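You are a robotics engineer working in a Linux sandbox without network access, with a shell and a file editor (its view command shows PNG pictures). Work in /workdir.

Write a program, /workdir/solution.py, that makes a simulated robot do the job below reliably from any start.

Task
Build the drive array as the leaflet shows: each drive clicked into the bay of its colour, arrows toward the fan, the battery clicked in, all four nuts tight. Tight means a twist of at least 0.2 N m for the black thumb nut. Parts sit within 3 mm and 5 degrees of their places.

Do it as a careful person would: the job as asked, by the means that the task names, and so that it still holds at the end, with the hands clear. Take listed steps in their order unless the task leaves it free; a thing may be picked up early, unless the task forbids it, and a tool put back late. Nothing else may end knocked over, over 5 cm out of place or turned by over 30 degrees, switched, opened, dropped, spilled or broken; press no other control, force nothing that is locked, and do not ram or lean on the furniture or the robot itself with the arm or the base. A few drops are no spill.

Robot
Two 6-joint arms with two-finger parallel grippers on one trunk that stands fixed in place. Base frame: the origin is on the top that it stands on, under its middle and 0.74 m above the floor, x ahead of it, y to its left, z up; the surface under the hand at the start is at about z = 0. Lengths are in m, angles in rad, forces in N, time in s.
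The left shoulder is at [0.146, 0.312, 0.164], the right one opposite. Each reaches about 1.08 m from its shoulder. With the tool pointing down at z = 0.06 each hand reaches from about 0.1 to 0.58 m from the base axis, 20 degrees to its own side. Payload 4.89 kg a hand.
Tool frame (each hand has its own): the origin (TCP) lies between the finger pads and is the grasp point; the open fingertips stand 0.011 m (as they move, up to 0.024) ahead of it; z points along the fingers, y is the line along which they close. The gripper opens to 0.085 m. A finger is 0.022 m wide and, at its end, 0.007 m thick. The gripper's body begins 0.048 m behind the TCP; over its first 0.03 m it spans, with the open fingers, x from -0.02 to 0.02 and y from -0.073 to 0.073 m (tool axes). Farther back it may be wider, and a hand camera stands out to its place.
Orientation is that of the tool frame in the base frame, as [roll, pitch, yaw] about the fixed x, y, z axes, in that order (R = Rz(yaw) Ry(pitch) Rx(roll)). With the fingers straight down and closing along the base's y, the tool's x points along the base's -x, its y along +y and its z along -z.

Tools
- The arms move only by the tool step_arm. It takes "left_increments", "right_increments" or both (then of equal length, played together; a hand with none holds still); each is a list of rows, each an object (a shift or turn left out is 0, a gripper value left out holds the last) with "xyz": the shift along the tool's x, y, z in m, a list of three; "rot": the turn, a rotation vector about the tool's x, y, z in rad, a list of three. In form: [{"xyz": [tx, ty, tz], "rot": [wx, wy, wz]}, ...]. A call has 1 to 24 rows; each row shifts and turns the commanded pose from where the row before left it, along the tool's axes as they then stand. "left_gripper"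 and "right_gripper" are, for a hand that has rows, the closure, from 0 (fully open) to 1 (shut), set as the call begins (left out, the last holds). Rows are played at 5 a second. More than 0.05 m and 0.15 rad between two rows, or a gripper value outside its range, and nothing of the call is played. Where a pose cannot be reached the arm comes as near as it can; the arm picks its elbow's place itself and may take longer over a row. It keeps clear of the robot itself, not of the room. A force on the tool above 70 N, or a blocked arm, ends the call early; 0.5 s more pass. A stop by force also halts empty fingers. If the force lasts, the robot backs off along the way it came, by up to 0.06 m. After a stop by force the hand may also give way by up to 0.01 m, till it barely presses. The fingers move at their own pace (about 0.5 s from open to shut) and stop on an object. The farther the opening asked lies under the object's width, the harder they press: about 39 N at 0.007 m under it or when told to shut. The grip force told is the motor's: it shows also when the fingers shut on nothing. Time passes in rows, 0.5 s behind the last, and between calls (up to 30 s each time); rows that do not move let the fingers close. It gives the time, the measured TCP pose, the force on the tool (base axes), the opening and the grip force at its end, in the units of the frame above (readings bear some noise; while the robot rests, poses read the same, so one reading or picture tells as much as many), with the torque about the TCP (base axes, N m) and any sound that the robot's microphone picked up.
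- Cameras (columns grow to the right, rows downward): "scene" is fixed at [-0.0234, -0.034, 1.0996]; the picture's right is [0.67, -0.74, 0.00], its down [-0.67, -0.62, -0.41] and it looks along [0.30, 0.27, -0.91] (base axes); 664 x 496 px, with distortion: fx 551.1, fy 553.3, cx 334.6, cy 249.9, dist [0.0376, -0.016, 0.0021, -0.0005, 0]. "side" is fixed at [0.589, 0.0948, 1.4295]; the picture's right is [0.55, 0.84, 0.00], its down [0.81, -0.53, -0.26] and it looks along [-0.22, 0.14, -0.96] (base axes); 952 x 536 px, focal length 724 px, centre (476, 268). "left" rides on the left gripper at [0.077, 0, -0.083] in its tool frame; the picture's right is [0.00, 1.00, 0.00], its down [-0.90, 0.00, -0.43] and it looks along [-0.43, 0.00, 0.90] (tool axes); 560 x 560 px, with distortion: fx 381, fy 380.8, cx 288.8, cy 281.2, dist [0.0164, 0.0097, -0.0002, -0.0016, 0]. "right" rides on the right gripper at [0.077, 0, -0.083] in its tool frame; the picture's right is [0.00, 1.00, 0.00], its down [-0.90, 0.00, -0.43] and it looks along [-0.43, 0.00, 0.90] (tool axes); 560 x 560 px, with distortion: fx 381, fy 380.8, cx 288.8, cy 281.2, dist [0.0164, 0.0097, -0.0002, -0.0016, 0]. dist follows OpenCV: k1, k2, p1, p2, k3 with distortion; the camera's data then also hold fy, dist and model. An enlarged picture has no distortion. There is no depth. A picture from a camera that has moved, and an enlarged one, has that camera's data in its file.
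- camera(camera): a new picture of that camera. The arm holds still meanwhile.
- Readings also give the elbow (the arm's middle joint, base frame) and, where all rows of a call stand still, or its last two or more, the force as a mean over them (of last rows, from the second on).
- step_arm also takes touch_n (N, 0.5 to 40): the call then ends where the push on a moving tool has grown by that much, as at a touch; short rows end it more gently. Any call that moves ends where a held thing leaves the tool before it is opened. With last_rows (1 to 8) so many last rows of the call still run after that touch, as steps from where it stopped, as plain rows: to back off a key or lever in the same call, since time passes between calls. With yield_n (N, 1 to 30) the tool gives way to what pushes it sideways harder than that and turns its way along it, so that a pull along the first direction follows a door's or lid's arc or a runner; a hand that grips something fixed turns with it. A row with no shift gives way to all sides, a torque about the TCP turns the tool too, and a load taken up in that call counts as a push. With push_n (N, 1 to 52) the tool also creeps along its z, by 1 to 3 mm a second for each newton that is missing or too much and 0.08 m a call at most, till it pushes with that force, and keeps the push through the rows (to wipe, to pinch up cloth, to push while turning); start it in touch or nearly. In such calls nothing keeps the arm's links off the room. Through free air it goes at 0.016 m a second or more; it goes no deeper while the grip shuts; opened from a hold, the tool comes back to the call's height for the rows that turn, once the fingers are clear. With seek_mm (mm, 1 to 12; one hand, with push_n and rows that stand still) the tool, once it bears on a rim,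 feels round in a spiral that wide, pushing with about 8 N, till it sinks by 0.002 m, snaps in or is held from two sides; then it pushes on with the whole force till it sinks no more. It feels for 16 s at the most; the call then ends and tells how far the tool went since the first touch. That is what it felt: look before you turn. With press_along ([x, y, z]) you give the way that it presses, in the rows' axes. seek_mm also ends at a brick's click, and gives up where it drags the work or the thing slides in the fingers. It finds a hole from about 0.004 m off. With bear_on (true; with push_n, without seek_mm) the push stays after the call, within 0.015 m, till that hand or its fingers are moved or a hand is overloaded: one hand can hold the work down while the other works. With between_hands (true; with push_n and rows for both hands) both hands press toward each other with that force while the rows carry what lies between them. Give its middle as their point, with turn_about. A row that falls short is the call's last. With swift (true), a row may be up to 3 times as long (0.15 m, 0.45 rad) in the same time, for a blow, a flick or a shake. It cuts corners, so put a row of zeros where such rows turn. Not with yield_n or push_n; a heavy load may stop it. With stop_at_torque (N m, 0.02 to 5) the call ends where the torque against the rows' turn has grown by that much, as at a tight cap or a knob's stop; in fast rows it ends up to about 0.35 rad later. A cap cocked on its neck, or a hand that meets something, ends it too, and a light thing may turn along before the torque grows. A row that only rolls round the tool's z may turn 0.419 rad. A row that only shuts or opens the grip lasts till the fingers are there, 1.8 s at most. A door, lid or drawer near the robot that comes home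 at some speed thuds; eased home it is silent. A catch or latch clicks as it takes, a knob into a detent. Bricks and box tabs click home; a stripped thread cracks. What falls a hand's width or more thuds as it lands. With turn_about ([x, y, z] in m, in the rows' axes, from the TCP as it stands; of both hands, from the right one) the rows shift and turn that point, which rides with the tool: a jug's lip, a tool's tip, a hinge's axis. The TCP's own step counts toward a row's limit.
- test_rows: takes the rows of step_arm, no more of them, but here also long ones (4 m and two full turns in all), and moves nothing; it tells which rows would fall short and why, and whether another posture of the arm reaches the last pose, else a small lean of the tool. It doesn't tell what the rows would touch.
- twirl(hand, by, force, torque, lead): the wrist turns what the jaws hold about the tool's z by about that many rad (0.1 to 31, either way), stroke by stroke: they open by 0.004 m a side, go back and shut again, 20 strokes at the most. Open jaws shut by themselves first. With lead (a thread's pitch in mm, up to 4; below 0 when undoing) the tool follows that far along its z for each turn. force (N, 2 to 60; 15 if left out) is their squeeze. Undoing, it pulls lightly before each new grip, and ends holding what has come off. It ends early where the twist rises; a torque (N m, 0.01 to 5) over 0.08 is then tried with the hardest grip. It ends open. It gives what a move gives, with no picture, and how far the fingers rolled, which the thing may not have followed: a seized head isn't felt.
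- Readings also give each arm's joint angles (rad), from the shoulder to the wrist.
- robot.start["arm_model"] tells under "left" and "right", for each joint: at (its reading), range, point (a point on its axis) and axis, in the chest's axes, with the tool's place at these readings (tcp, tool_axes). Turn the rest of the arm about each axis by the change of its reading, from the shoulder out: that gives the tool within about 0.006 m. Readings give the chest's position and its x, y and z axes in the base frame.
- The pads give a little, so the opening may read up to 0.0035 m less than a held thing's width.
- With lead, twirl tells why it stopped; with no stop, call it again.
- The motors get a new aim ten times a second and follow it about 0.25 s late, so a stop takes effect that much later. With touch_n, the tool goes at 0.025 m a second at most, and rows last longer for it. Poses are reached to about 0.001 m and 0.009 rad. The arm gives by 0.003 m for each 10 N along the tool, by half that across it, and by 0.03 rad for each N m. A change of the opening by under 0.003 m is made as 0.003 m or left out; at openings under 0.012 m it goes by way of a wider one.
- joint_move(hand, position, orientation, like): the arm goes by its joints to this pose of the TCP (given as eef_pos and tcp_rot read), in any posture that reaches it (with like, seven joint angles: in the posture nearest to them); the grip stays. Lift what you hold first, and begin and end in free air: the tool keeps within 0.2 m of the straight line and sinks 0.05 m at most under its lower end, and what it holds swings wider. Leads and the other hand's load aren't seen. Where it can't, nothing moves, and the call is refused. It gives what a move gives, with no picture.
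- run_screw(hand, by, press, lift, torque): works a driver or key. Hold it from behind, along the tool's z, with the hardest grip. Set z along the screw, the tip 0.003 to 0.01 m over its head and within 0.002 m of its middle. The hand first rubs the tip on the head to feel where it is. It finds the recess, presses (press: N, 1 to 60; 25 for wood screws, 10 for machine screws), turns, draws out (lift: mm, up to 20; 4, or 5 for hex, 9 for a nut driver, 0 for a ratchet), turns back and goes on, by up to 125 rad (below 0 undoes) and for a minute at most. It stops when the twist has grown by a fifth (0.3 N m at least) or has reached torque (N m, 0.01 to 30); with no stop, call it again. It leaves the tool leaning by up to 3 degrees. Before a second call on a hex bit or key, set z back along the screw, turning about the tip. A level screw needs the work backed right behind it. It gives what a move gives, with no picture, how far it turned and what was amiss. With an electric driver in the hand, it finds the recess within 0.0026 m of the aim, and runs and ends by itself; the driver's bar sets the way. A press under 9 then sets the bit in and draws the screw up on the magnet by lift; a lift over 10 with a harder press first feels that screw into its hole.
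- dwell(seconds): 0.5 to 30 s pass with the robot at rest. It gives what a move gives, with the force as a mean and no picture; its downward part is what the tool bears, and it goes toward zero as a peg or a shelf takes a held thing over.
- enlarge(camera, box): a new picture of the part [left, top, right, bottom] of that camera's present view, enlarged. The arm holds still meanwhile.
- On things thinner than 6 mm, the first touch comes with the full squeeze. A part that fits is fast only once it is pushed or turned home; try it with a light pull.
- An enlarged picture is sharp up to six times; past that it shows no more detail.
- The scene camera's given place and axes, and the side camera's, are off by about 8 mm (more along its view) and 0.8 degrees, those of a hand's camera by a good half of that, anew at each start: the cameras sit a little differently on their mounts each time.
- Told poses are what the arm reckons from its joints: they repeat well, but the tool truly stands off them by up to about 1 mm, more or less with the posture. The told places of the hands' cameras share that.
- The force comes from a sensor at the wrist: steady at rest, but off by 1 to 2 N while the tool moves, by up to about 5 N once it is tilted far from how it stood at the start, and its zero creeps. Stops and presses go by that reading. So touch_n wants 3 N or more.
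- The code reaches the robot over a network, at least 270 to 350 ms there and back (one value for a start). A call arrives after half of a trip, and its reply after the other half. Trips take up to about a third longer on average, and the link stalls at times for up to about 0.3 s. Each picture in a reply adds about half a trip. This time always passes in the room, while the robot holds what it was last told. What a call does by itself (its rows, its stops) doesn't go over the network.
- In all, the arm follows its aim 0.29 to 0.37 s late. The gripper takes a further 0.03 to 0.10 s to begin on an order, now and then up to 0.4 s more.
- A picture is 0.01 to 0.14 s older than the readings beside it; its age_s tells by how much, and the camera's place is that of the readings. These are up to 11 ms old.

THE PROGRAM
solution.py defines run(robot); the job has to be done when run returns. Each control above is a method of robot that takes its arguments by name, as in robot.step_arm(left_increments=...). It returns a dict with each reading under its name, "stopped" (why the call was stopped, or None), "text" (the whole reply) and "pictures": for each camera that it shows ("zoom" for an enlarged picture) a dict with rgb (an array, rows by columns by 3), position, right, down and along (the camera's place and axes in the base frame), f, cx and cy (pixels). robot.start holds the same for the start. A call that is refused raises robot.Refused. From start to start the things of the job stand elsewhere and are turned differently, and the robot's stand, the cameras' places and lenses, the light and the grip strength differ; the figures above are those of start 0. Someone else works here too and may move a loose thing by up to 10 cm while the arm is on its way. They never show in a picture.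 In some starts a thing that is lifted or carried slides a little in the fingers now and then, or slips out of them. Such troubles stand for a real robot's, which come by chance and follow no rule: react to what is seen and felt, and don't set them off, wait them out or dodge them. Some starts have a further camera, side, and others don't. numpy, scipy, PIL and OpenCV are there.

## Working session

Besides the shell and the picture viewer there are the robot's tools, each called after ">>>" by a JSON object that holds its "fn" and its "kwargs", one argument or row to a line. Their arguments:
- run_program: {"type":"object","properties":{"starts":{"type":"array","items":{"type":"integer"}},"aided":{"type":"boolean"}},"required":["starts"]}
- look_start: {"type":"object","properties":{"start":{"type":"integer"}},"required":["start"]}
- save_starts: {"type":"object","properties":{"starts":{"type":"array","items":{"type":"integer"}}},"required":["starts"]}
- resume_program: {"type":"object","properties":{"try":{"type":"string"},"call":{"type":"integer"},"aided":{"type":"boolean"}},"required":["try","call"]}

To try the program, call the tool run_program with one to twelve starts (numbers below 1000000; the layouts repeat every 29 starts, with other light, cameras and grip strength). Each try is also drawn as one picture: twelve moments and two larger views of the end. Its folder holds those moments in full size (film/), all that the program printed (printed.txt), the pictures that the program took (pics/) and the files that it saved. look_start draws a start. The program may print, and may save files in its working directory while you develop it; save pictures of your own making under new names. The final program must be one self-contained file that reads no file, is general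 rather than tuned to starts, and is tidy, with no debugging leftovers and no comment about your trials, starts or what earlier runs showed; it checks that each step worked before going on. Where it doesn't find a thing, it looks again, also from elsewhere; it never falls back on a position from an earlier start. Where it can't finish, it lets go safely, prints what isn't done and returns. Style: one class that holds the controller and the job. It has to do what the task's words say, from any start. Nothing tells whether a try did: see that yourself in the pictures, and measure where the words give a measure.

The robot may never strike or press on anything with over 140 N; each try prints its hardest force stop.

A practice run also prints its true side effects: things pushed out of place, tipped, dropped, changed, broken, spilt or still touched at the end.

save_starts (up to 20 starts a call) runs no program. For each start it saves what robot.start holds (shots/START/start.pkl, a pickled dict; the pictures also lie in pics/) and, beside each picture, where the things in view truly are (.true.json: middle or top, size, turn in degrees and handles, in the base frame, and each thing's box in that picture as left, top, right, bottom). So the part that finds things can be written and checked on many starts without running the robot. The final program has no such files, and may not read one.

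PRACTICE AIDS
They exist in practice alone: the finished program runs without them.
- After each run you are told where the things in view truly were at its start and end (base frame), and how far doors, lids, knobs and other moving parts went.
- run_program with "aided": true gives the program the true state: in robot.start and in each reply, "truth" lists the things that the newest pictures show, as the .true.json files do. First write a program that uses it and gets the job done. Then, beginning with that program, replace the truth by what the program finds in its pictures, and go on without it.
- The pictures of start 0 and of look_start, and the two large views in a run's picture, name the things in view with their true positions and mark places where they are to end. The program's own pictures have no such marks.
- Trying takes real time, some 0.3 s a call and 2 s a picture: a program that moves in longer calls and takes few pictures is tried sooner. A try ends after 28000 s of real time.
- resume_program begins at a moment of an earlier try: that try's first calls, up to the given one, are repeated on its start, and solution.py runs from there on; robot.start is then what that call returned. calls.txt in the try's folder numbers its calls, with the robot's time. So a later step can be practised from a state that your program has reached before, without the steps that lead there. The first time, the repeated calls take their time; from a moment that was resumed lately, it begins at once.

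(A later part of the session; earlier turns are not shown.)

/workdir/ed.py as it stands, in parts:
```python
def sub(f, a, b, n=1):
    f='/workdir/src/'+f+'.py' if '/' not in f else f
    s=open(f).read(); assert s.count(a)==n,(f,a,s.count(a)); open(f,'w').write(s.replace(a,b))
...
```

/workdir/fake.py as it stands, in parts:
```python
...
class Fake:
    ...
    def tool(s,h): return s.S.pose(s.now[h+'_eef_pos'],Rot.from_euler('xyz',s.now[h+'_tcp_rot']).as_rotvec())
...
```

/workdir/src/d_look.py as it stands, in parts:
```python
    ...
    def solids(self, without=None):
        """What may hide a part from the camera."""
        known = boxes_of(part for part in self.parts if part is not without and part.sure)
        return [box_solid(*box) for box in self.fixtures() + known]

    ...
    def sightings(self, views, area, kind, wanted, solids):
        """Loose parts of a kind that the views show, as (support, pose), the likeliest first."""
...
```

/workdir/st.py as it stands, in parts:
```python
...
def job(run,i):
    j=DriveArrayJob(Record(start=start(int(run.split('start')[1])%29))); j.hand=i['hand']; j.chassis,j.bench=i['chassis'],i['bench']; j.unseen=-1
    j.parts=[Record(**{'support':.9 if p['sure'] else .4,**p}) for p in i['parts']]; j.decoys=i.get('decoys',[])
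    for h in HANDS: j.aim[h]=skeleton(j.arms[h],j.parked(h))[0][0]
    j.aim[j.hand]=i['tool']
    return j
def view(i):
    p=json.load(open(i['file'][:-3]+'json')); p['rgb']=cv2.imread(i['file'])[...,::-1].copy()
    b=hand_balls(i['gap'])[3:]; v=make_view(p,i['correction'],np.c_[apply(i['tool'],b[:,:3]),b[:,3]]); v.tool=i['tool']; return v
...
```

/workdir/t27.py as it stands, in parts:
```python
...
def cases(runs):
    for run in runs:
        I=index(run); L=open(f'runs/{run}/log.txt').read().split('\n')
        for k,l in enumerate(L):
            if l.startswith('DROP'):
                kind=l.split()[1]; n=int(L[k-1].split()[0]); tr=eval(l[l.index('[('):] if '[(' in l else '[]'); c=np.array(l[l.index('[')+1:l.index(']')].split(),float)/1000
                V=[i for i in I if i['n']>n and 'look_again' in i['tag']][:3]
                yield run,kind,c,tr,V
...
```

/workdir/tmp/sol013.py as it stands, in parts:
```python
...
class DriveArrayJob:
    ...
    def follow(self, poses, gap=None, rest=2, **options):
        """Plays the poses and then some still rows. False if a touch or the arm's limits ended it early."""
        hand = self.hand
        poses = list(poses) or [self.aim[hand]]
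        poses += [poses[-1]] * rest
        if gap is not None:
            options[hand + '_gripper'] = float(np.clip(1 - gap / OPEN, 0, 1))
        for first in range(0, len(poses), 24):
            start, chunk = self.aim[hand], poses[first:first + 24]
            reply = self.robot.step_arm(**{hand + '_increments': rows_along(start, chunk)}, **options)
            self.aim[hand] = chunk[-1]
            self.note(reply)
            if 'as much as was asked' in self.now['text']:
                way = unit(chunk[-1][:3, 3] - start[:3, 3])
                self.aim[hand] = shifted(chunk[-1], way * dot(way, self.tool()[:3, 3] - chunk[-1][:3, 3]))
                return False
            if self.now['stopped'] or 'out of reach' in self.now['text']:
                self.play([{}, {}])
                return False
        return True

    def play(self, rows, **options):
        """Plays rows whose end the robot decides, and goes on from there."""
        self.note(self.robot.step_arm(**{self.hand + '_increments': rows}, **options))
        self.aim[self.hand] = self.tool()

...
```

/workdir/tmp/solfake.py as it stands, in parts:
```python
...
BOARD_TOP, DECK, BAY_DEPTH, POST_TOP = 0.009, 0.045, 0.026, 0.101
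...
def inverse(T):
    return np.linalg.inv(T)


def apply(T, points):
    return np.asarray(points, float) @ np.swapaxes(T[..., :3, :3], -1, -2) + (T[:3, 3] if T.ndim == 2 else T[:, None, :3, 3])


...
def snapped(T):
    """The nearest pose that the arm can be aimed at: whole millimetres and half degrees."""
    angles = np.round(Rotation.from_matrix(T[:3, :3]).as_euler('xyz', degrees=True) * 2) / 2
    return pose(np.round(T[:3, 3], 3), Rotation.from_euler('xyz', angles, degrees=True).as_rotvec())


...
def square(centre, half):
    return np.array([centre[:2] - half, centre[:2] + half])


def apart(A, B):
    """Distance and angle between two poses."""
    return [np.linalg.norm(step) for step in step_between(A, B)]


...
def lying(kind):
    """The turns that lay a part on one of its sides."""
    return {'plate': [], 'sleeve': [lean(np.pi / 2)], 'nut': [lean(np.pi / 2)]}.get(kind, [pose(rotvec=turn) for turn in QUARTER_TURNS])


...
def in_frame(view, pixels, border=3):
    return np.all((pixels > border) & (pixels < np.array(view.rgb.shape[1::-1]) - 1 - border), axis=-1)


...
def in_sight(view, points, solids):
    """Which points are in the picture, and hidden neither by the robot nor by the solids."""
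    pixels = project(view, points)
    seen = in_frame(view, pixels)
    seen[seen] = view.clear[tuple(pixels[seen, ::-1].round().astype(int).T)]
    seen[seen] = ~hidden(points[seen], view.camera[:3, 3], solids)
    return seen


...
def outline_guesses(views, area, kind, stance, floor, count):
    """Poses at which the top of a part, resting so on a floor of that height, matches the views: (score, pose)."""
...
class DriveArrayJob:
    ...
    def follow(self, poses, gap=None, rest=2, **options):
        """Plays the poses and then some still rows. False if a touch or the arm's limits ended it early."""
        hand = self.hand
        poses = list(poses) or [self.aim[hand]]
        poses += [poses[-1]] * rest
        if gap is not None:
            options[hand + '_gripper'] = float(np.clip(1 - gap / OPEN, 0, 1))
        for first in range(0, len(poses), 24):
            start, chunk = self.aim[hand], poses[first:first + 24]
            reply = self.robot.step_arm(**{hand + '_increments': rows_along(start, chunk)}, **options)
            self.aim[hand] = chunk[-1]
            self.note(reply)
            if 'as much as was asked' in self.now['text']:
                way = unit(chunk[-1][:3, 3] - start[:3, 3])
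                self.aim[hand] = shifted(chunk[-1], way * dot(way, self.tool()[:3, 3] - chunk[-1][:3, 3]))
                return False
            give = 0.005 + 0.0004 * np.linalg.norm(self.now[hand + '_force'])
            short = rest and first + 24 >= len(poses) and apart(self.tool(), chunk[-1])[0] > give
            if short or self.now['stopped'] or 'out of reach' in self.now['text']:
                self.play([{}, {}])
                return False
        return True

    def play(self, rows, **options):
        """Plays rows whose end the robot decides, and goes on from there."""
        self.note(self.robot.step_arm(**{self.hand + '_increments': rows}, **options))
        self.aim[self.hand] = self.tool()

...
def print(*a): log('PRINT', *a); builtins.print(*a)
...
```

```bash
cd /workdir; cat src/b3_search.py; cat src/dev_log.py src/dev_drop.py src/dev_dropB.py
```

```text
# ---------------------------------------------------------------- searching the table for parts

def likeness(rgb, kind):
    """From 0 to 1, how well pixels fit a part's colour."""
    if kind in HUES:
        return hue_match(rgb, kind)
    top = brightness(rgb)
    return np.clip((0.4 - (top + brightness(-rgb)) / (top + 30)) / 0.2, 0, 1)


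def from_above(views, area, height):
    """The views laid onto a level plane over the area (corner, corner), each with the mask of what it covers."""
    grid = np.array([[CELL, 0, area[0][0]], [0, CELL, area[0][1]], [0, 0, height], [0, 0, 1]])
    extent = ((area[1] - area[0]) / CELL).astype(int).tolist()
    for view in views:
        lens = np.array([[view.f, 0, view.centre[0]], [0, view.f, view.centre[1]], [0, 0, 1]])
        warp = lens @ (inverse(view.camera) @ grid)[:3]
        rgb, clear = (cv2.warpPerspective(image, warp, extent, flags=cv2.INTER_LINEAR | cv2.WARP_INVERSE_MAP)
                      for image in (view.rgb, view.clear.astype(np.float32)))
        yield rgb, cv2.erode(np.uint8(clear > 0.99), np.ones((3, 3))).astype(np.float32)


def stamp(outline, yaw):
    """Kernels for an outline, given in cells: two for its edges at twice their angle, and one for its inside."""
    starts, ends, normals = (apply(spin(yaw), rows)[:, :2] for rows in sides_of(outline, 0))
    half = int(np.abs(starts).max()) + 2
    kernels = np.zeros((3, 2 * half + 1, 2 * half + 1), np.float32)
    corners = np.round((np.array([starts, ends]) + half) * 16).astype(np.int32)
    for start, end, (x, y) in zip(*corners.tolist(), normals):
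        weight = 1 / len(outline) / max(np.abs(np.subtract(end, start)).max() / 16, 1)
        for kernel, value in zip(kernels, (x * x - y * y, 2 * x * y)):
            cv2.line(kernel, start, end, float(value * weight), shift=4)
    cv2.fillConvexPoly(kernels[2], corners[0], 1, shift=4)
    kernels[2] /= kernels[2].sum()
    return kernels


def peaks(score, cell, count):
    """Rows and columns of a map's highest separate peaks."""
    tops = np.argwhere((score == ndimage.maximum_filter(score, int(0.014 / cell) * 2 + 1)) & (score > 0.05))
    return sorted(map(tuple, tops), key=lambda top: -score[top])[:count]


def outline_guesses(views, area, kind, stance, floor, count):
    """Poses at which the top of a part, resting so on a floor of that height, matches the views: (score, pose)."""
    width, length, height = np.abs(stance[:3, :3] @ SIZES[kind])
    circle = kind in ROUND and slant(stance) < 0.1
    edges = colour = cover = 0
    for rgb, seen in from_above(views, area, floor + height):
        field = edge_field(rgb)
        edges += field * (seen / (np.hypot(field[..., 0], field[..., 1]) + 4 * FAINT ** 2))[..., None]
        colour, cover = colour + likeness(rgb, kind) * seen, cover + seen
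    skip = int(np.sqrt(max(width, length) / 0.012))
    layers = [cv2.GaussianBlur(layer / (cover + 0.7), (0, 0), 0.7 * skip)[::skip, ::skip] for layer in (edges[..., 0], edges[..., 1], colour)]
    outline = (ring(width, 12) if circle else oblong(width, length)) / (CELL * skip)
    yaws, scores = [0] if circle else np.arange(36) * np.pi / 36, []
    for yaw in yaws:
        square, diagonal, inside = (cv2.filter2D(layer, -1, kernel, borderType=cv2.BORDER_CONSTANT) for layer, kernel in zip(layers, stamp(outline, yaw)))
        scores.append((square + diagonal) * (0.1 + inside))
    score, turn = np.max(scores, 0), np.argmax(scores, 0)
    return [(score[top], pose((*(area[0] + np.flip(top) * CELL * skip), floor + height / 2)) @ spin(yaws[turn[top]]) @ stance)
            for top in peaks(score, CELL * skip, count)]


def dark_spots(views, area, floor, count):
    """Places where most views show a nut-sized dark spot on lighter ground: (score, pose)."""
    darkness = cover = 0
    for rgb, seen in from_above(views, area, floor + 0.012):
        light = np.log(cv2.GaussianBlur(brightness(rgb), (0, 0), 0.003 / CELL) + 10)
        around = np.sort([np.roll(light, shift, (0, 1)) for shift in np.round(ring(0.046, 12) / CELL).astype(int)], axis=0)[2]
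        seen = cv2.erode(seen, np.ones((15, 15)))
        darkness, cover = darkness + np.clip(around - light, -0.2, 0.8) * likeness(rgb, 'nut') * seen, cover + seen
    score = cv2.GaussianBlur(darkness / (cover + 0.7), (0, 0), 2)
    return [(score[top], pose((*(area[0] + np.flip(top) * CELL), floor + 0.008))) for top in peaks(score, CELL, count)]


def distinct(found, spacing):
    """The best of scored poses, with those left out that lie close to a better one."""
    kept = []
    for score, T in sorted(found, key=lambda item: -item[0]):
        if all(np.linalg.norm(T[:3, 3] - other[:3, 3]) > spacing for _, other in kept):
            kept.append((score, T))
    return kept


def face_points(kind, T, axis, sign, spans):
    """A grid of points on one face of a part; spans are shares of the half size along the face's two axes."""
    grid = np.insert(np.array(list(itertools.product(*spans))), axis, sign, axis=1)
    return apply(T, grid * SIZES[kind] / 2)


def colour_fits(views, kind, T, solids):
    axis = np.argmax(np.abs(T[2, :3]))
    points = face_points(kind, T, axis, np.sign(T[2, axis]), [np.linspace(-1, 1, 6) * (0.6 if kind in ROUND else 0.88)] * 2)
    matches = [likeness(look_up(view.rgb, project(view, points)), kind)[in_sight(view, points, solids)] for view in views]
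    return np.sum(np.concatenate(matches) - 0.3) > 0


def print_shown(views, kind, T, solids):
    """How plainly the views show print where a part at T bears it: below 0 if they show it bare there."""
    band = 1 - np.linspace(0.008, 0.019, 5) / (SIZES[kind][2] / 2)
    evidence = 0
    for axis, sign, rows, faint in (1, -1, band, 0.13), (2, 1, (-0.4, 0, 0.4), 0.25) if kind in DRIVES else (1, 1, band, 0.13):
        points = face_points(kind, T, axis, sign, [np.linspace(-0.8, 0.8, 16), rows])
        for view in views:
            facing = sign * unit(view.camera[:3, 3] - points.mean(0)) @ T[:3, axis]
            shades = np.log(look_up(view.rgb, project(view, points)) + 15).reshape(16, -1, 3)
            swings = np.abs(np.diff(shades, 2, axis=0)).max(-1).mean(0)
            seen = in_sight(view, points, solids).reshape(16, -1).all(0)
            evidence += max(0, facing - 0.15) * np.mean(seen * np.log(np.clip(swings / faint, 0.3, 3)))
    return evidence


def right_way(views, kind, T, solids):
    """Tells a part's top from its foot, which is bare of print, and which way a drive's arrows point."""
    if kind != 'nut' and T[2, 2] < 0:
        T = T @ lean(np.pi)
    if kind in DRIVES or (kind in ('fan', 'battery') and slant(T) > 0.9):
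        T = max((T @ lean(a) @ spin(b) for a in (0, np.pi) for b in (0, np.pi)), key=lambda T: print_shown(views, kind, T, solids))
    if kind in DRIVES and T[2, 2] > 0.8:
        T = max((T, T @ spin(np.pi)), key=lambda T: support(views, SHAPES[kind], T, solids))
    return T


def shows_hole(views, T):
    """1 if the views show the hole of a nut at T, -1 if they show a plain face in its stead, 0 if they show neither end."""
    contrasts = []
    for view, end in itertools.product(views, (-1, 1)):
        if end * unit(apply(inverse(T), view.camera[:3, 3]))[2] > 0.3:
            circles = np.array([apply(T, sides_of(ring(diameter), end * SIZES['nut'][2] / 2)[0]) for diameter in (0.003, 0.011)])
            contrasts.append(np.ptp(np.log(np.median(brightness(look_up(view.rgb, project(view, circles))), axis=1) + 5)))
    return np.sign(np.mean(contrasts) - 0.1) if contrasts else 0


def fit_nut(views, guess, solids):
    """The pose, whichever way it lies, of a nut near the guess: (support, pose)."""
    form, give = SHAPES['nut'], (0.006, 0.006, 0.006, 0.3, 0.3, 0.3)
    turns = [spin(2 * np.pi * k / count) @ lean(tilt) for tilt, count in ((0, 1), (0.4, 6), (0.9, 8), (1.57, 10), (2.3, 6), (np.pi, 1))
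             for k in range(count)]
    starts = [pose(guess[:3, 3] + UP * height) @ turn @ pose((0, 0, -0.002)) @ spin(twist)
              for turn in turns for height, twist in ((-0.002, 0), (0.006, 0.26))]
    fits = sorted((best_fit(views, form, [start], give, solids, 0.005) for start in starts), key=lambda fit: -fit[0])
    flip = pose((0, 0, 0.004)) @ lean(np.pi)
    starts = [T @ way @ spin(twist) for _, T in fits[:4] for way in (np.eye(4), flip) for twist in (0, 0.17, 0.35)]
    score, T = best_fit(views, form, starts, give, solids, 0.002)
    return score + 0.1 * shows_hole(views, T), T


def nut_guesses(views, area, floors, count):
    """Likely places of nuts on floors of these heights: (score, pose)."""
    rounds = [(score * 1.5, T) for floor in floors for score, T in outline_guesses(views, area, 'nut', np.eye(4), floor, count)]
    return distinct(rounds + dark_spots(views, area, np.mean(floors), count), 0.018)[:count]


def straight_edges(view):
    """Rays (n, 2, 3) through the ends of the longer straight edges in a view."""
    layers = np.uint8(np.sqrt(255 * np.array([brightness(view.rgb), -brightness(-view.rgb)])))
    found = [cv2.createLineSegmentDetector(quant=1).detect(layer)[0] for layer in layers]
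    ends = np.concatenate([np.empty((0, 1, 4))] + [ends for ends in found if ends is not None]).reshape(-1, 2, 2)
    ends = ends[np.linalg.norm(ends[:, 1] - ends[:, 0], axis=1) > 0.05 * view.f]
    return unit(on_level(view, ends, 0) - view.camera[:3, 3])


def edges_in_space(views, area):
    """Ends (n, 2, 3) of the straight edges over the area that pairs of views agree on."""
    found = [np.empty((0, 2, 3))]
    for (view, rays), (other, spans) in itertools.combinations([(view, straight_edges(view)) for view in views], 2):
        eye, base = view.camera[:3, 3], other.camera[:3, 3] - view.camera[:3, 3]
        planes = unit(np.cross(spans[:, 0], spans[:, 1]))
        ends = eye + rays[:, None] * ((planes @ base)[:, None] / np.einsum('iek,jk->ije', rays, planes))[..., None]
        span = spans[:, 1] - spans[:, 0]
        along = dot(unit(ends - eye - base) - spans[:, :1], span[:, None]) / dot(span, span)[:, None]
        overlap = np.ptp(along.clip(0, 1), axis=-1) / np.maximum(np.ptp(along, axis=-1), 1)
        crossing = np.abs(unit(np.cross(rays[:, 0], rays[:, 1])) @ planes.T) < 0.985
        inside = np.all((ends > (*area[0], -0.005)) & (ends < (*area[1], 0.22)), axis=(2, 3))
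        found.append(ends[(overlap > 0.5) & crossing & inside])
    return np.concatenate(found)


def face_match(views, kind, faces, outline):
    """For many poses of one face with this outline, roughly how well its edges and its colour fit the views."""
    starts, ends, _ = sides_of(outline, 0)
    rim = starts[:, None] + (ends - starts)[:, None] * np.linspace(0.1, 0.9, 6)[:, None]
    edges = colour = cover = 0
    for view in views:
        field = cv2.GaussianBlur(view.edges / (np.linalg.norm(view.edges, axis=-1, keepdims=True) + FAINT ** 2), (0, 0), 0.005 * view.f)
        layers = np.dstack([field, likeness(view.rgb, kind), np.ones_like(view.clear)]) * view.clear[..., None]
        pixels, inner = (project(view, apply(faces, share * rim.reshape(-1, 3))).reshape(-1, 4, 6, 2) for share in (1, 0.8))
        x, y = np.moveaxis(unit(pixels[:, :, -1:] - pixels[:, :, :1]), -1, 0)
        on, within = (look_up(layers, places.reshape(-1, 24, 2)).reshape(-1, 4, 6, 4) for places in (pixels, inner))
        edges += np.mean(on[..., 0] * (y * y - x * x) - on[..., 1] * 2 * x * y, axis=2)
        colour, cover = colour + within[..., 2].mean((1, 2)), cover + on[..., 3].mean((1, 2))
    return np.sqrt(np.maximum(edges, 0) / (cover[:, None] + 0.7)).mean(1) ** 2 * (0.1 + colour / (cover + 0.7))


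def corner_guesses(views, area, kind, count):
    """Poses of a flat part that lies anyhow, with a corner of its large face where two edges meet at a right angle."""
    ends, order = edges_in_space(views, area), np.argsort(SIZES[kind])[::-1]
    ends, (long, short, thin) = np.concatenate([ends, ends[:, ::-1]]), np.array(SIZES[kind])[order]
    lengths, ways = np.linalg.norm(ends[:, 1] - ends[:, 0], axis=1), unit(ends[:, 1] - ends[:, 0])
    pairs = KDTree(ends[:, 0]).query_pairs(0.03, output_type='ndarray')
    pairs = pairs[np.abs(dot(ways[pairs[:, 0]], ways[pairs[:, 1]])) < 0.15]
    a, b = np.concatenate([pairs, pairs[:, ::-1]]).T
    normals = unit(np.cross(ways[a], ways[b]))
    faces = np.tile(np.eye(4), (len(a), 1, 1))
    faces[:, :3, :3] = np.stack([ways[a], np.cross(normals, ways[a]), normals], -1)
    x, y, z = np.einsum('nij,ni->jn', faces[:, :3, :3], ends[b, 0] - ends[a, 0])
    faces[:, :3, 3] = ends[a, 0] + (x + long / 2)[:, None] * ways[a] + short / 2 * faces[:, :3, 1]
    fitting = (np.abs(z) < 0.004) & (np.maximum(x, -y) < 0.005) & (lengths[a] - x < long + 0.006) & (lengths[b] + y < short + 0.006)
    faces = faces[fitting][np.argsort(-(lengths[a] + lengths[b])[fitting])[:30000]]
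    if not len(faces):
        return []
    scores = face_match(views, kind, faces, oblong(long, short))
    turn = np.eye(4)
    turn[:3, :3] = np.eye(3)[order] * np.linalg.det(np.eye(3)[order])
    best = distinct([(scores[k], faces[k]) for k in np.argsort(-scores)[:20 * count]], 0.006)[:count]
    return [face @ pose((0, 0, side * thin / 2)) @ turn for _, face in best for side in (-1, 1)]


def find_parts(views, area, kind, solids, anyhow):
    """Parts of a kind in the area, as (support, pose), the best first: those that stand on the table or the board, or those that lie anyhow."""
    stances, floors, tries, loose, guesses = [np.eye(4)], (0, BOARD_TOP), 3, 0.02, []
    if anyhow:
        stances += lying(kind)[:2]
        floors, tries, loose = (0, BOARD_TOP, 0.02, 0.032, DECK, 0.06) + (0.09, 0.13, DECK + POST_TOP) * (kind == 'plate'), 25, 0.15
        guesses = [[T] for T in corner_guesses(views, area, kind, 20)] if kind not in ROUND else []
    chance, count, found = np.random.default_rng(0), 6 if kind == 'sleeve' else 3, []
    for stance in stances:
        outlines = [guess for floor in floors for guess in outline_guesses(views, area, kind, stance, floor, count)]
        for _, T in distinct(outlines, 0.012)[:count + anyhow]:
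            top = pose(T[:3, 3] + UP * np.abs(stance[2, :3] @ SIZES[kind]) / 2)
            guesses.append([T] + [top @ pose(chance.normal(0, 0.001 + 0.015 * loose, 3), chance.normal(0, (loose, loose, 0.03))) @ inverse(top) @ T
                                  for _ in range(tries)])
    for starts in guesses:
        top = starts[0][:3, 3] + UP * (np.abs(starts[0][2, :3]) @ SIZES[kind]) / 2
        close = sorted(views, key=lambda view: np.linalg.norm(view.camera[:3, 3] - top) + 9 * ~in_sight(view, top[None], solids)[0])[:4]
        give = (0.005, 0.005, 0.005, 1.5 * loose, 1.5 * loose, 0.2)
        T = right_way(close, kind, best_fit(close, SHAPES[kind], starts, give, solids, 0.005)[1], solids)
        score, T = best_fit(close, SHAPES[kind], [T], give, solids, 0.002)
        if colour_fits(close, kind, T, solids):
            found.append((score, T))
    return [(score, right_way(views, kind, T, solids) if anyhow else T) for score, T in distinct(found, 0.015 if kind == 'sleeve' else 0.03)]


import pickle, time, traceback, builtins
LOG = open('log.txt', 'w')
def log(*a): builtins.print(*a, file=LOG, flush=True)
def print(*a): log('PRINT', *a); builtins.print(*a)
def fmt(v, k=1, d=1): return '[' + ' '.join('%.*f' % (d, x * k) for x in v) + ']'
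def ftp(T): return fmt(T[:3, 3], 1000) + ' y%.1f t%.1f' % (np.degrees(heading(T)), np.degrees(np.arccos(np.clip(T[2, 2], -1, 1))))
STACK = []; CAP = 2500
class Spy:
    def __init__(s, robot):
        s.r = robot; s.start = robot.start; s.Refused = robot.Refused; s.n = 0; s.job = None; s.index = []; s.clock = 0
    def __getattr__(s, name):
        def call(**k):
            j = s.job; h = j.hand
            if s.clock > CAP: raise TimeoutError('dev cap')
            r = getattr(s.r, name)(**k); s.n += 1
            if name in ('camera', 'enlarge'):
                s.index.append(dict(n=s.n, name=name, tag='/'.join(STACK), hand=h, tool=j.tool(), gap=j.opening(), truth=r.get('truth'), correction=j.correction[h], chassis=j.chassis, bench=j.bench, decoys=list(j.decoys), aim=dict(j.aim),
                                    parts=[{a: b for a, b in vars(p).items() if a != 'grip'} for p in j.parts], held=[p is j.held for p in j.parts]))
                log(s.n, 'pic', '/'.join(STACK[1:]), k.get('box'))
            elif name == 'test_rows':
                if 'fall short' in r['text']: log(s.n, 'TEST', r['text'][:260].replace('\n', '|'))
            else:
                ex = [l for l in r['text'].split('\n') if not l.startswith(('left_', 'right_', 'chest', 'clock', 'left joints', 'right joints', 'head pan'))]
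                ex = ' | '.join(ex + ['OFF %.0f' % (1000 * apart(j.tool(), j.aim[h])[0])] * int(apart(j.tool(), j.aim[h])[0] > 0.004)).replace('the force on the tool changed by as much as was asked; the commanded pose now lies on the row\'s line, as far along as the tool got', 'TOUCH')
                o = ' '.join(f'{a}={np.round(b, 2)}' for a, b in k.items() if not a.endswith('increments') and a not in ('hand', 'press_along'))
                s.clock = r['clock']
                log(s.n, name[:4], h[0].upper(), '%.0fs' % r['clock'], fmt(r[h + '_eef_pos'], 1000), fmt(np.array(r[h + '_tcp_rot']) % (2 * np.pi) - [np.pi, 0, 0] - 2 * np.pi * (np.array(r[h + '_tcp_rot']) < 0) * [0, 1, 1], 57.296),
                    'F', fmt(r.get(h + '_mean force', r[h + '_force'])), 'g%.1f' % (r[h + '_finger_gap'] * 1000), o.replace(h + '_gripper', 'c'), ex)
            return r
        return call
    def save(s): pickle.dump(s.index, open('index.pkl', 'wb'))
def trace(name):
    f = getattr(DriveArrayJob, name)
    def g(self, *a, **k):
        kind = next((getattr(x, 'kind', x) for x in a if isinstance(x, (str, Record))), '')
        STACK.append(name + (' ' + kind if isinstance(kind, str) and kind else ''))
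        if name in ('drag', 'install', 'turn_up', 'recover', 'inspect'): log('=====', name, kind, ftp(a[0].pose)); self.robot.save()
        try:
            r = f(self, *a, **k)
        finally:
            STACK.pop()
        if name == 'choose': log('WAY', r and '%s cost %.2f gap %.0f grip %s take %s put %s' % (r.hand, r.cost, r.grip.gap * 1000, ftp(r.grip.pose @ DOWN), ftp(r.path[0] @ DOWN), ftp(r.path[-1] @ DOWN)))
        if name == 'measure': log('INHAND', ftp(self.held.in_hand), 'moved', fmt((self.held.in_hand - inverse(self.held.grip.pose))[:3, 3], 1000))
        if name == 'offset': log('OFFSET', r is not None and ftp(r))
        if name == 'target': log('GOAL', ftp(r))
        if name == 'sightings': log('SIGHT', kind, '; '.join('%.2f %s' % (s, ftp(T)) for s, T in r))
        if name == 'inspect': log('INSPECT', r, ftp(a[0].pose))
        if name == 'calibrate': log('CAL', fmt(np.concatenate(step_between(np.eye(4), self.correction[self.hand])), 1000), ftp(self.chassis))
        return r
    setattr(DriveArrayJob, name, g)
for n in 'drag prepare calibrate survey find_chassis sightings inspect look_again install turn_up recover choose take measure set_down target enter offset press push_home tighten track_chassis'.split(): trace(n)
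_best = best_fit
def best_fit(views, form, starts, *a):
    r = _best(views, form, starts, *a)
    if STACK and STACK[-1].split()[0] in ('take', 'measure', 'target', 'offset', 'track_chassis'):
        log('  fit', STACK[-1], next(k for k in SHAPES if SHAPES[k] is form), '%.2f' % r[0], ftp(r[1]), 'from first start', fmt((r[1] - starts[0])[:3, 3], 1000))
    return r
_nut = fit_nut
def fit_nut(*a):
    r = _nut(*a); log('  fit nut %.2f' % r[0], len(a[0]), 'views'); return r
def run(robot):
    spy = Spy(robot); j = DriveArrayJob(spy); spy.job = j
    try:
        j.work()
        if CHECK:
            out = []
            for p in [p for p in j.parts if p.kind == 'nut' and p.seat is not None]:
                for k in (0, 1.57, -1.57, 3.14):
                    over = pose(p.pose[:3, 3]) @ spin(j.facing(p.pose[:3, 3]) + k) @ DOWN @ pose((0, 0, 0.004 - finger_lead(0.026)))
                    if j.travel(raised(over, 0.02), 0.04):
                        j.offset(p); j.settle(shifted(over, p.pose[:3, 3] - apply(over, (0, 0, finger_lead(0.026) - 0.004))), (0, 0, 0.02))
                        j.note(spy.twirl(hand=j.hand, by=2, lead=1.0, torque=0.22)); j.aim[j.hand] = j.tool(); j.rise(0.05, gap=0.04)
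                        break
    except TimeoutError: print('CAP')
    except Exception: log(traceback.format_exc()); print('EXC', traceback.format_exc()[-400:])
    spy.save(); log('cpu', time.process_time(), 'clock', spy.clock)

# ---- deliberate drops
import random
PLAN = {}
_follow, _travel, _init = DriveArrayJob.follow, DriveArrayJob.travel, DriveArrayJob.__init__
def init(self, robot):
    _init(self, robot)
    rng = random.Random(SEED + int(1e4 * (robot.start['left_eef_pos'][0] + 3 * robot.start['right_eef_pos'][1] + robot.start['pictures']['scene']['position'][0])))
    for kinds in GROUPS:
        kind = rng.choice(kinds); PLAN[kind] = [rng.randrange(4) if kind in ROUND else 0, rng.uniform(0.02, 0.95) ** 1.5]
    log('PLAN', PLAN)
def travel(self, goal, gap=None):
    self.doom = None
    if self.held and self.held.kind in PLAN:
        PLAN[self.held.kind][0] -= 1
        if PLAN[self.held.kind][0] < 0: self.doom = PLAN.pop(self.held.kind)[1]
    return _travel(self, goal, gap)
def follow(self, poses, gap=None, rest=2, **options):
    if getattr(self, 'doom', None):
        k, self.doom = max(1, int(self.doom * len(poses))), None
        _follow(self, poses[:k], rest=1)
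        part, self.held = self.held, None
        _follow(self, [], min(part.grip.width + 0.012, OPEN), rest=5); _follow(self, [], 0, rest=3); part.support = 0
        log('DROP', part.kind, ftp(part.pose), [(t['name'], t['centre'], t['yaw'], t['tilt']) for t in self.robot.camera(camera='scene').get('truth', []) if part.kind in t['name']])
        raise RuntimeError('TEST DROP')
    return _follow(self, poses, gap, rest, **options)
DriveArrayJob.__init__, DriveArrayJob.travel, DriveArrayJob.follow = init, travel, follow
_step = DriveArrayJob.do_step
def do_step(self, kinds):
    if kinds[0] == STOP: print('DONE'); raise TimeoutError
    try: _step(self, kinds)
    except RuntimeError as e:
        print('STEP FAILED', kinds, e)
        if self.held or kinds[0] == 'sleeve' or kinds[0] == 'plate': raise
DriveArrayJob.do_step = do_step
SEED = 0; GROUPS = [('sleeve',), ('plate',), ('nut',)]; CAP = 2300; STOP = ''
```

```bash
cd /workdir; cat ed.py st.py t36.py; sed -n 1,200p t32.py; ls runs | tail -30
```

```text
def sub(f, a, b, n=1):
    f='/workdir/src/'+f+'.py' if '/' not in f else f
    s=open(f).read(); assert s.count(a)==n,(f,a,s.count(a)); open(f,'w').write(s.replace(a,b))
def method(f, name, new):
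    import re
    f='/workdir/src/'+f+'.py'; s=open(f).read()
    m=re.search(r'^    def '+name+r'\(.*?(?=^    def |^    # ---|\Z)',s,re.S|re.M); assert m,name
    tail='\n' if m.group(0).endswith('\n\n') else ''
    open(f,'w').write(s[:m.start()]+(new.strip('\n')+'\n'+tail if new else '')+s[m.end():])
# restore a job's state from a run's index; views from its pictures
import sys,time,pickle,glob,json
exec(''.join(open(f'/workdir/src/{f}.py').read() for f in ('a_head','b_vision','b2_shapes','b3_search','c_motion','d_look','e_job')))
from tr import start
np.set_printoptions(precision=1,suppress=True,linewidth=170)
def ftp(T): return str(T[:3,3]*1000)+' y%.1f t%.1f'%(np.degrees(heading(T)),np.degrees(np.arccos(np.clip(T[2,2],-1,1))))
def index(run):
    I=pickle.load(open(f'/workdir/runs/{run}/index.pkl','rb'))
    F=[f for f in sorted(glob.glob(f'/workdir/runs/{run}/pics/*.png'),key=lambda f:int(f.split('/')[-1].split('_')[0])) if '/000_' not in f]
    for i,f in zip(I,F): i['file']=f
    return I
def job(run,i):
    j=DriveArrayJob(Record(start=start(int(run.split('start')[1])%29))); j.hand=i['hand']; j.chassis,j.bench=i['chassis'],i['bench']; j.unseen=-1
    j.parts=[Record(**{'support':.9 if p['sure'] else .4,**p}) for p in i['parts']]; j.decoys=i.get('decoys',[])
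    for h in HANDS: j.aim[h]=skeleton(j.arms[h],j.parked(h))[0][0]
    j.aim[j.hand]=i['tool']
    return j
def view(i):
    p=json.load(open(i['file'][:-3]+'json')); p['rgb']=cv2.imread(i['file'])[...,::-1].copy()
    b=hand_balls(i['gap'])[3:]; v=make_view(p,i['correction'],np.c_[apply(i['tool'],b[:,:3]),b[:,3]]); v.tool=i['tool']; return v
def why(self,hand,T,gap,boxes):
    arm,other=self.arms[hand],HANDS[hand==HANDS[0]]
    q=posture_for(arm,T[None])
    if not np.all((q>arm.low)&(q<arm.high)): k=np.flatnonzero(~((q>arm.low)&(q<arm.high))[0])[0]; return ['lim%d:%.2f'%(k,q[0][k])]
    T,capsules=skeleton(arm,q); balls=hand_balls(gap); gripper,radii=apply(T,balls[:,:3]),balls[:,3]
    links,lr=capsule_balls(capsules[1:]); wrist,wr=capsule_balls(capsules[3:])
    body=skeleton(self.arms[other],self.parked(other))[1]+capsules[:2]
    gaps=[box_gaps(gripper,boxes)-radii-np.where(radii>.01,.005,.001),box_gaps(links,boxes)-lr-.005,capsule_gaps(gripper,body)-radii-.012,capsule_gaps(wrist,body)-wr-.012]
    m=[g.min() for g in gaps]; k=int(np.argmin(m)); n=gaps[k].argmin()
    b=np.argmin([box_gaps((gripper,links)[k][0,n][None],[b])[0] for b in boxes]) if k<2 else 0
    return [['gb','lb','gs','ws'][k]+'%d/%d:%.0f'%(n,b-len(boxes),m[k]*1000)]
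__name__='x'; exec(open('t26.py').read())
run='021_start125'; I=index(run); i=I[-3]; j=job(run,i)
p=[p for p in j.parts if p.kind=='nut' and p.seat is None and p.pose[2,2]<-.9][0]; print(ftp(p.pose))
G=j.resting_places(p,lying('nut')); print(len(G),[j.can_turn(p,g) for g in G], [tuple(np.round(T[:2,3]*1000).astype(int).tolist()) for T in G[::8]])
boxes=j.obstacles(p)
for tilt in (120,135,150):
  for g in turning_grips('nut',(tilt,)):
    takes=np.array(alike('nut',p.pose))@g.pose; puts=np.array(G)@g.pose
    if puts[:,2,2].min()>-.4: continue
    print(tilt,ftp(g.pose),'%.2f'%g.cost,[('%.1f %.1f'%(1000*j.clearance(h,takes,g.width,boxes).max(),1000*j.clearance(h,puts,g.width+.007,boxes).max())) for h in HANDS]) if g.gap>.035 else 0
# full sightings on drop cases (look_again views), and on the first survey of normal runs
__name__='x'; exec(open('t27.py').read())
if sys.argv[1]=='drop':
  for run,kind,c,tr,V in cases(sorted(r.split('/')[1] for r in glob.glob('runs/%s_*'%sys.argv[2]))):
    j=job(run,V[0]); views=[view(i) for i in V]; t=time.time()
    R=j.sightings(views,square(c,.25),kind,1,j.solids())
    print(run[9:],kind,tr[0][2:],'%.1fs'%(time.time()-t),' '.join('%.2f/%.0f t%.0f'%(s,1000*np.linalg.norm(T[:3,3]-tr[0][1]),np.degrees(np.arccos(T[2,2]))) for s,T in R[:4]),end=' | ',flush=True)
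else:
  from tr import truth
  for run in sorted(r.split('/')[1] for r in glob.glob('runs/01[35]_*')):
    I=index(run); S=[i for i in I if i['tag']=='prepare/survey']; j=job(run,S[-1]); old=job(run,[i for i in I if i['tag']=='prepare/calibrate'][-1]).parts
    t=time.time(); j.scan([view(i) for i in S],np.array([j.bench[:2,3]-(.36,.55),j.bench[:2,3]+(.33,.43)]),[k for k in dict.fromkeys(sum(STEPS,())) if k in BAYS])
    bad=[]
    for p in old:
        if p.kind in BAYS:
            q=[q for q in j.parts if q.kind==p.kind]
            d=q and (np.linalg.norm(q[0].pose[:3,3]-p.pose[:3,3]),min(apart(q[0].pose,p.pose@spin(a))[1] for a in (0,np.pi*(p.kind not in DRIVES))))
            if not q or d[0]>.002 or d[1]>.05 or q[0].sure!=p.sure: bad.append((p.kind,np.round(d,3),q and round(q[0].support,2),q and ftp(q[0].pose)))
    print(run[9:],'%.0fs'%(time.time()-t),bad or '',end=' | ',flush=True)
015_start77
015_start79
015_start81
016_start102
016_start104
016_start107
016_start82
016_start83
016_start84
016_start85
016_start86
016_start87
016_start91
016_start95
016_start97
018_start85
019_start85
020_start85
021_start102
021_start110
021_start111
021_start112
021_start113
021_start114
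021_start115
021_start117
021_start121
021_start125
021_start95
021_start97
```

```bash
cd /workdir
python - <<'E'
from ed import *
sub('c_motion','''            give = 0.005 + 0.0004 * np.linalg.norm(self.now[hand + '_force'])
            short = rest and first + 24 >= len(poses) and apart(self.tool(), chunk[-1])[0] > give
            if short or self.now['stopped'] or 'out of reach' in self.now['text']:
                self.play([{}, {}])
                return False
        return True
''','''            if self.now['stopped'] or 'out of reach' in self.now['text']:
                self.play([{}, {}])
                return False
        shift, turn = apart(self.tool(), self.aim[hand])
        if rest and np.linalg.norm(self.now[hand + '_force']) < 6 and (shift > 0.004 or turn > 0.025):
            self.aim[hand] = snapped(self.tool())
            return shift < 0.012
        return True
''')
sub('b2_shapes','''    seen = in_frame(view, pixels)
''','''    seen = in_frame(view, pixels) & (apply(inverse(view.camera), points)[:, 2] > 0.03)
''')
E
cat t27.py; grep -n "DROP\|SIGHT sleeve\|INSPECT\|PRINT" runs/021_start110/log.txt | cut -c1-260 | head -30;  grep -n "DROP\|SIGHT sleeve\|INSPECT\|PRINT" runs/021_start114/log.txt | cut -c1-260 | head -30
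```

```text
# general pose search on the drop cases
exec(open('st.py').read())
import re
NAME={'red':'red drive','yellow':'yellow drive','green':'green drive','blue':'blue drive','battery':'orange battery','fan':'black fan cassette','filter':'white dust filter'}
def cases(runs):
    for run in runs:
        I=index(run); L=open(f'runs/{run}/log.txt').read().split('\n')
        for k,l in enumerate(L):
            if l.startswith('DROP'):
                kind=l.split()[1]; n=int(L[k-1].split()[0]); tr=eval(l[l.index('[('):] if '[(' in l else '[]'); c=np.array(l[l.index('[')+1:l.index(']')].split(),float)/1000
                V=[i for i in I if i['n']>n and 'look_again' in i['tag']][:3]
                yield run,kind,c,tr,V
if __name__=='__main__':
  for run,kind,c,tr,V in cases(sorted(r.split('/')[1] for r in glob.glob('runs/016_*'))):
    j=job(run,V[0]); views=[view(i) for i in V]; area=square(c,.25); t=time.time(); solids=j.solids()
    G=corner_guesses(views,area,kind,25); t1=time.time()-t
    F=[best_fit(views,SHAPES[kind],[T],(.005,)*3+(.15,)*3,solids,.004) for T in G]
    R=distinct([f for f in F if colour_fits(views,kind,f[1],solids)],.02)
    first=[k for k,f in enumerate(F) if np.linalg.norm(f[1][:3,3]-tr[0][1])<.005][:1]
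    print(run[9:],kind,tr[0][1:],first,'%.1f %.1fs'%(t1,time.time()-t),' '.join('%.2f/%.0f'%(s,1000*np.linalg.norm(T[:3,3]-tr[0][1])) for s,T in R[:4]),flush=True)
51:SIGHT sleeve 0.86 [194.6 -155.9 52.3] y-1.7 t0.1; 0.84 [194.5 -101.0 52.2] y-4.4 t0.1; 0.82 [259.5 -155.9 52.3] y-4.7 t0.1; 0.81 [259.5 -100.9 52.2] y-2.5 t0.2
348:DROP sleeve [258.9 -156.6 127.5] y18.0 t1.0 [('silver sleeve', [0.277, 0.211, 0.088], -67.0, 0), ('silver sleeve', [0.178, 0.211, 0.088], -43.0, 0), ('silver sleeve', [0.26, -0.1, 0.052], -90.0, 0), ('silver sleeve', [0.227, -0.226, 0.016], 82.0, 90)]
349:PRINT sleeve: TEST DROP
358:SIGHT sleeve 0.83 [259.6 -101.1 52.5] y0.7 t0.2
409:SIGHT sleeve 0.50 [247.5 453.8 23.9] y58.2 t79.4
417:INSPECT False [247.5 453.8 23.9] y58.2 t79.4
440:SIGHT sleeve 0.52 [337.5 121.8 38.6] y59.5 t78.6
448:INSPECT True [339.5 92.4 6.7] y-65.9 t84.6
467:SIGHT sleeve 0.51 [505.1 135.3 45.9] y120.9 t88.6
475:INSPECT False [505.1 135.3 45.9] y120.9 t88.6
496:SIGHT sleeve 0.49 [348.1 117.0 40.8] y60.8 t85.4
504:INSPECT True [339.4 126.6 4.5] y49.1 t86.4
512:PRINT sleeve: no grip on it is in reach
522:INSPECT True [339.7 100.7 6.2] y58.3 t84.4
530:PRINT sleeve: no grip on it is in reach
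540:INSPECT True [339.4 91.4 6.2] y60.5 t83.9
548:PRINT sleeve: no grip on it is in reach
558:INSPECT True [339.6 96.0 6.1] y-64.1 t83.9
566:PRINT sleeve: no grip on it is in reach
576:INSPECT True [339.5 64.5 6.5] y-64.0 t83.8
584:PRINT sleeve: no grip on it is in reach
594:INSPECT False [339.5 64.5 6.5] y-64.0 t83.8
601:SIGHT sleeve 0.46 [505.3 120.9 45.9] y117.0 t84.7
609:INSPECT False [505.3 120.9 45.9] y117.0 t84.7
630:SIGHT sleeve 0.55 [333.7 112.4 44.5] y-29.6 t77.0
638:INSPECT True [339.6 119.7 6.7] y-61.1 t83.9
656:SIGHT sleeve 0.51 [482.7 136.2 74.8] y15.9 t86.0
664:INSPECT False [482.7 136.2 74.8] y15.9 t86.0
685:SIGHT sleeve 0.51 [337.5 122.3 38.0] y-21.7 t78.3
693:INSPECT True [339.5 99.5 5.8] y59.6 t84.5
51:SIGHT sleeve 0.88 [194.4 -155.7 53.0] y-0.3 t0.1; 0.86 [259.4 -155.7 52.8] y-7.9 t0.1; 0.84 [194.5 -100.5 52.7] y-6.8 t0.1; 0.84 [259.3 -100.6 52.7] y7.4 t0.2
272:DROP sleeve [229.2 -3.7 210.5] y65.3 t0.5 [('silver sleeve', [0.195, -0.1, 0.052], -90.0, 0), ('silver sleeve', [0.229, 0.027, 0.132], 4.0, 92), ('silver sleeve', [0.26, -0.1, 0.052], -90.0, 0), ('silver sleeve', [0.26, -0.155, 0.052], -90.0, 0)]
273:PRINT sleeve: TEST DROP
282:SIGHT sleeve 0.87 [194.4 -100.8 52.4] y-3.1 t0.1; 0.85 [259.4 -100.9 52.4] y-0.6 t0.2; 0.81 [259.5 -156.0 52.3] y8.3 t0.2
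392:SIGHT sleeve 0.49 [513.1 111.5 36.7] y115.8 t80.2
400:INSPECT False [513.1 111.5 36.7] y115.8 t80.2
422:SIGHT sleeve 0.63 [112.2 -75.7 14.0] y64.6 t86.9
430:INSPECT False [112.2 -75.7 14.0] y64.6 t86.9
453:SIGHT sleeve 0.49 [512.7 111.9 37.7] y54.7 t80.4
461:INSPECT False [512.7 111.9 37.7] y54.7 t80.4
462:PRINT STEP FAILED ('sleeve', 'sleeve', 'sleeve', 'sleeve') no loose part is to be found for: sleeve
463:PRINT Stopped: no loose part is to be found for: sleeve. Not done: sleeve, plate, nut, nut, nut, nut.
```

```bash
cd /workdir; sed -n 349,358p runs/021_start110/log.txt | cut -c1-200; cat ms.py; python ms.py 021_110:352 021_110:355 021_110:358 021_114:276 021_114:279 021_114:282
```

```text
PRINT sleeve: TEST DROP
===== recover sleeve [258.9 -156.6 127.5] y18.0 t1.0
304 step R 550s [259.9 -156.3 211.1] [-0.1 -1.0 -162.0] F [0.3 0.1 -0.1] g0.0  
306 step R 554s [215.3 -119.6 298.3] [0.1 3.1 141.5] F [0.2 0.3 -0.2] g85.2 c=0.0 
307 pic look_again sleeve [0, 0, 560, 560]
309 step R 559s [224.2 -200.8 299.1] [0.0 2.7 -127.0] F [0.4 0.6 -0.2] g85.2 c=0.0 
310 pic look_again sleeve [0, 0, 560, 560]
312 step R 564s [304.0 -189.4 298.3] [-0.3 2.8 -35.4] F [0.5 0.4 0.1] g85.2 c=0.0 
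313 pic look_again sleeve [0, 0, 560, 560]
SIGHT sleeve 0.83 [259.6 -101.1 52.5] y0.7 t0.2
# ms.py run:n run:n ... -> v/ps.png (pictures of several runs)
import sys,pickle,glob,cv2,numpy as np
ims=[]; S=int(sys.argv[1][1:]) if sys.argv[1][0]=='s' else 420
for a in [a for a in sys.argv[1:] if a[0]!='s']:
    run,n=a.split(':'); run=run.replace('_','_start'); I=pickle.load(open(f'/workdir/runs/{run}/index.pkl','rb'))
    F=[f for f in sorted(glob.glob(f'/workdir/runs/{run}/pics/*.png'),key=lambda f:int(f.split('/')[-1].split('_')[0])) if '/000_' not in f]
    M={i['n']:f for i,f in zip(I,F)}; n=min(M,key=lambda m:abs(m-int(n)))
    im=cv2.imread(M[n]); im=(255*(im/255.)**0.7).astype(np.uint8); im=cv2.resize(im,(S,S),interpolation=cv2.INTER_AREA); cv2.putText(im,a.split(':')[0][4:]+':%d'%n,(4,18),0,.6,(0,255,255),2); ims.append(im)
k=min(len(ims),max(1,1300//S)); ims+=[ims[0]*0]*(-len(ims)%k)
cv2.imwrite('/workdir/v/ps.png',np.vstack([np.hstack(ims[i:i+k]) for i in range(0,len(ims),k)]))
```

```bash
cd /workdir; python ms.py 021_110:307 021_110:310 021_110:313 $(grep "pic look_again" runs/021_start114/log.txt | head -3 | awk '{print "021_114:"$1}')
```

```text
(no output)
```

View /workdir/v/ps.png

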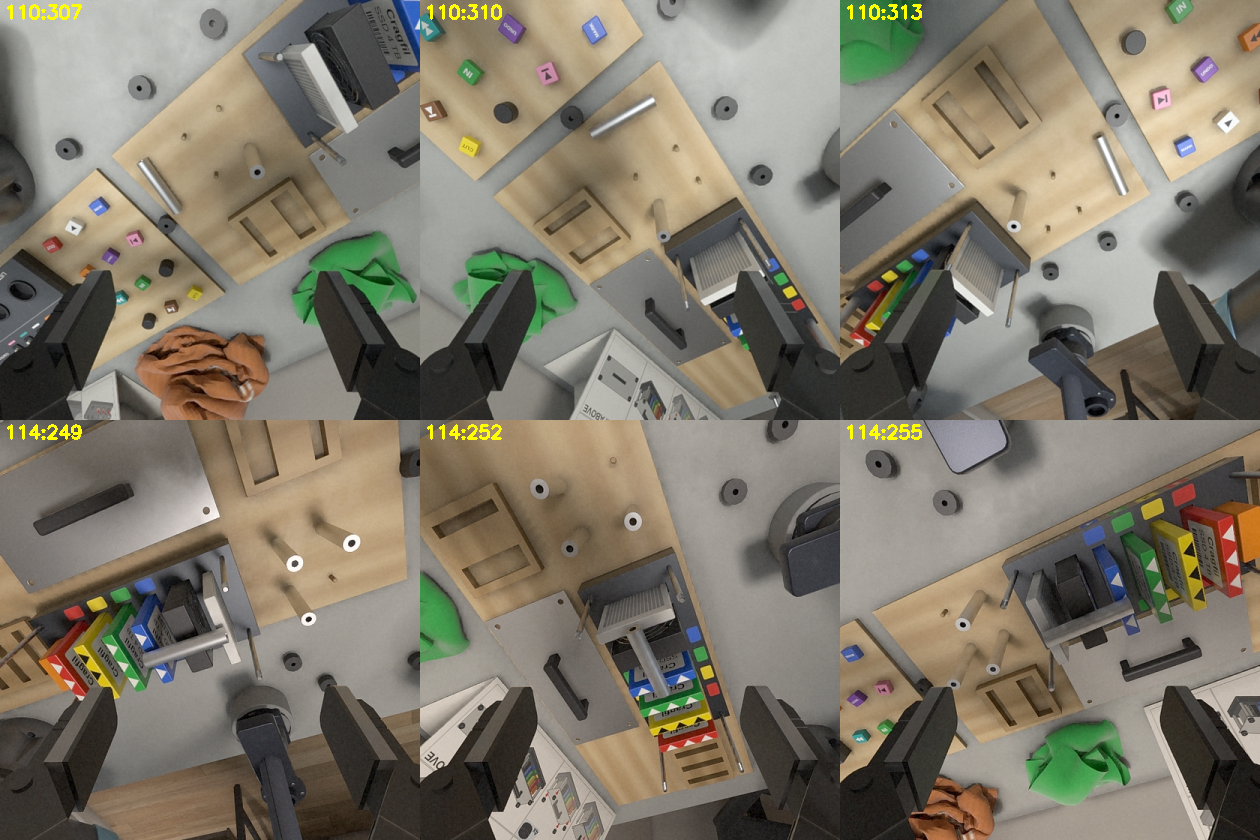

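```bash
cd /workdir; cat > t37.py <<'E'
__name__='x'; exec(open('t27.py').read())
for run,kind,c,tr,V in cases(sorted(r.split('/')[1] for r in glob.glob('runs/021_*'))):
    if kind!='sleeve' or len(V)<2: continue
    j=job(run,V[0]); views=[view(i) for i in V]; t=time.time(); area=square(c,.25)
    odd=[x for x in tr if x[3]>10]
    print(run[9:],odd,end=' ')
    if len(sys.argv)>1 and odd:
        for floor in (0,BOARD_TOP,.02,.032,DECK,.06,.125):
            G=outline_guesses(views,area,kind,lying(kind)[0],floor,8)
            print('\n   ',floor,['%.2f/%.0f'%(s,1000*np.linalg.norm(T[:3,3]-odd[0][1])) for s,T in G],end='')
    R=j.sightings(views,area,kind,4,j.solids())
    print('%.1fs'%(time.time()-t),' '.join('%.2f/%.0f t%.0f'%(s,1000*min(np.linalg.norm(T[:3,3]-x[1]) for x in tr),np.degrees(np.arccos(T[2,2]))) for s,T in R[:6]),flush=True)
E
OMP_NUM_THREADS=1 timeout 560 python t37.py 1
```

```text
102 [] 5.4s 0.80/1 t0
110 [('silver sleeve', [0.227, -0.226, 0.016], 82.0, 90)] 
    0 ['0.27/267', '0.25/307', '0.24/253', '0.23/191', '0.22/142', '0.22/229', '0.22/190', '0.21/147']
    0.009 ['0.22/302', '0.22/205', '0.21/3', '0.20/187', '0.20/260', '0.20/183', '0.19/143', '0.19/269']
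    0.02 ['0.25/304', '0.21/196', '0.20/258', '0.20/285', '0.20/249', '0.20/295', '0.19/237', '0.19/275']
    0.032 ['0.25/191', '0.24/299', '0.24/191', '0.23/229', '0.21/244', '0.20/318', '0.20/253', '0.20/269']
    0.045 ['0.22/154', '0.22/257', '0.20/238', '0.20/246', '0.19/251', '0.19/188', '0.19/260', '0.19/230']
    0.06 ['0.22/153', '0.20/298', '0.19/248', '0.19/239', '0.18/225', '0.18/213', '0.17/257', '0.17/282']
    0.125 ['0.24/291', '0.22/237', '0.21/200', '0.21/203', '0.20/251', '0.19/333', '0.17/270', '0.17/217']6.6s 
111 [] 4.7s 0.81/1 t0 0.48/124 t82 0.46/144 t80
112 [] 5.5s 0.88/1 t0
113 [] 5.0s 0.86/1 t0 0.50/171 t73 0.47/105 t75
114 [('silver sleeve', [0.229, 0.027, 0.132], 4.0, 92)] 
    0 ['0.27/126', '0.26/197', '0.25/207', '0.23/217', '0.23/238', '0.22/217', '0.22/173', '0.22/200']
    0.009 ['0.23/193', '0.23/117', '0.23/212', '0.22/197', '0.20/189', '0.20/133', '0.19/175', '0.19/249']
    0.02 ['0.26/104', '0.23/123', '0.22/107', '0.22/203', '0.21/109', '0.20/187', '0.20/157', '0.19/108']
    0.032 ['0.27/190', '0.24/179', '0.23/147', '0.22/92', '0.21/97', '0.20/114', '0.20/201', '0.20/150']
    0.045 ['0.27/85', '0.26/80', '0.21/225', '0.19/83', '0.18/186', '0.18/101', '0.17/82', '0.16/121']
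    0.06 ['0.22/218', '0.21/143', '0.20/67', '0.20/68', '0.20/73', '0.19/139', '0.18/70', '0.18/68']
    0.125 ['0.30/54', '0.25/2', '0.24/41', '0.24/53', '0.23/43', '0.16/23', '0.16/78', '0.15/186']6.3s 
115 [] 6.3s 0.75/0 t0
117 [] 5.5s 0.82/1 t0
121 [] 4.9s 0.83/1 t0 0.64/205 t71 0.52/208 t89
125 [] 5.2s 0.80/0 t0 0.47/213 t36
95 [] 6.7s 0.85/1 t0
97 [] 5.9s 0.78/1 t0 0.53/83 t8 0.51/80 t4 0.48/201 t84
```

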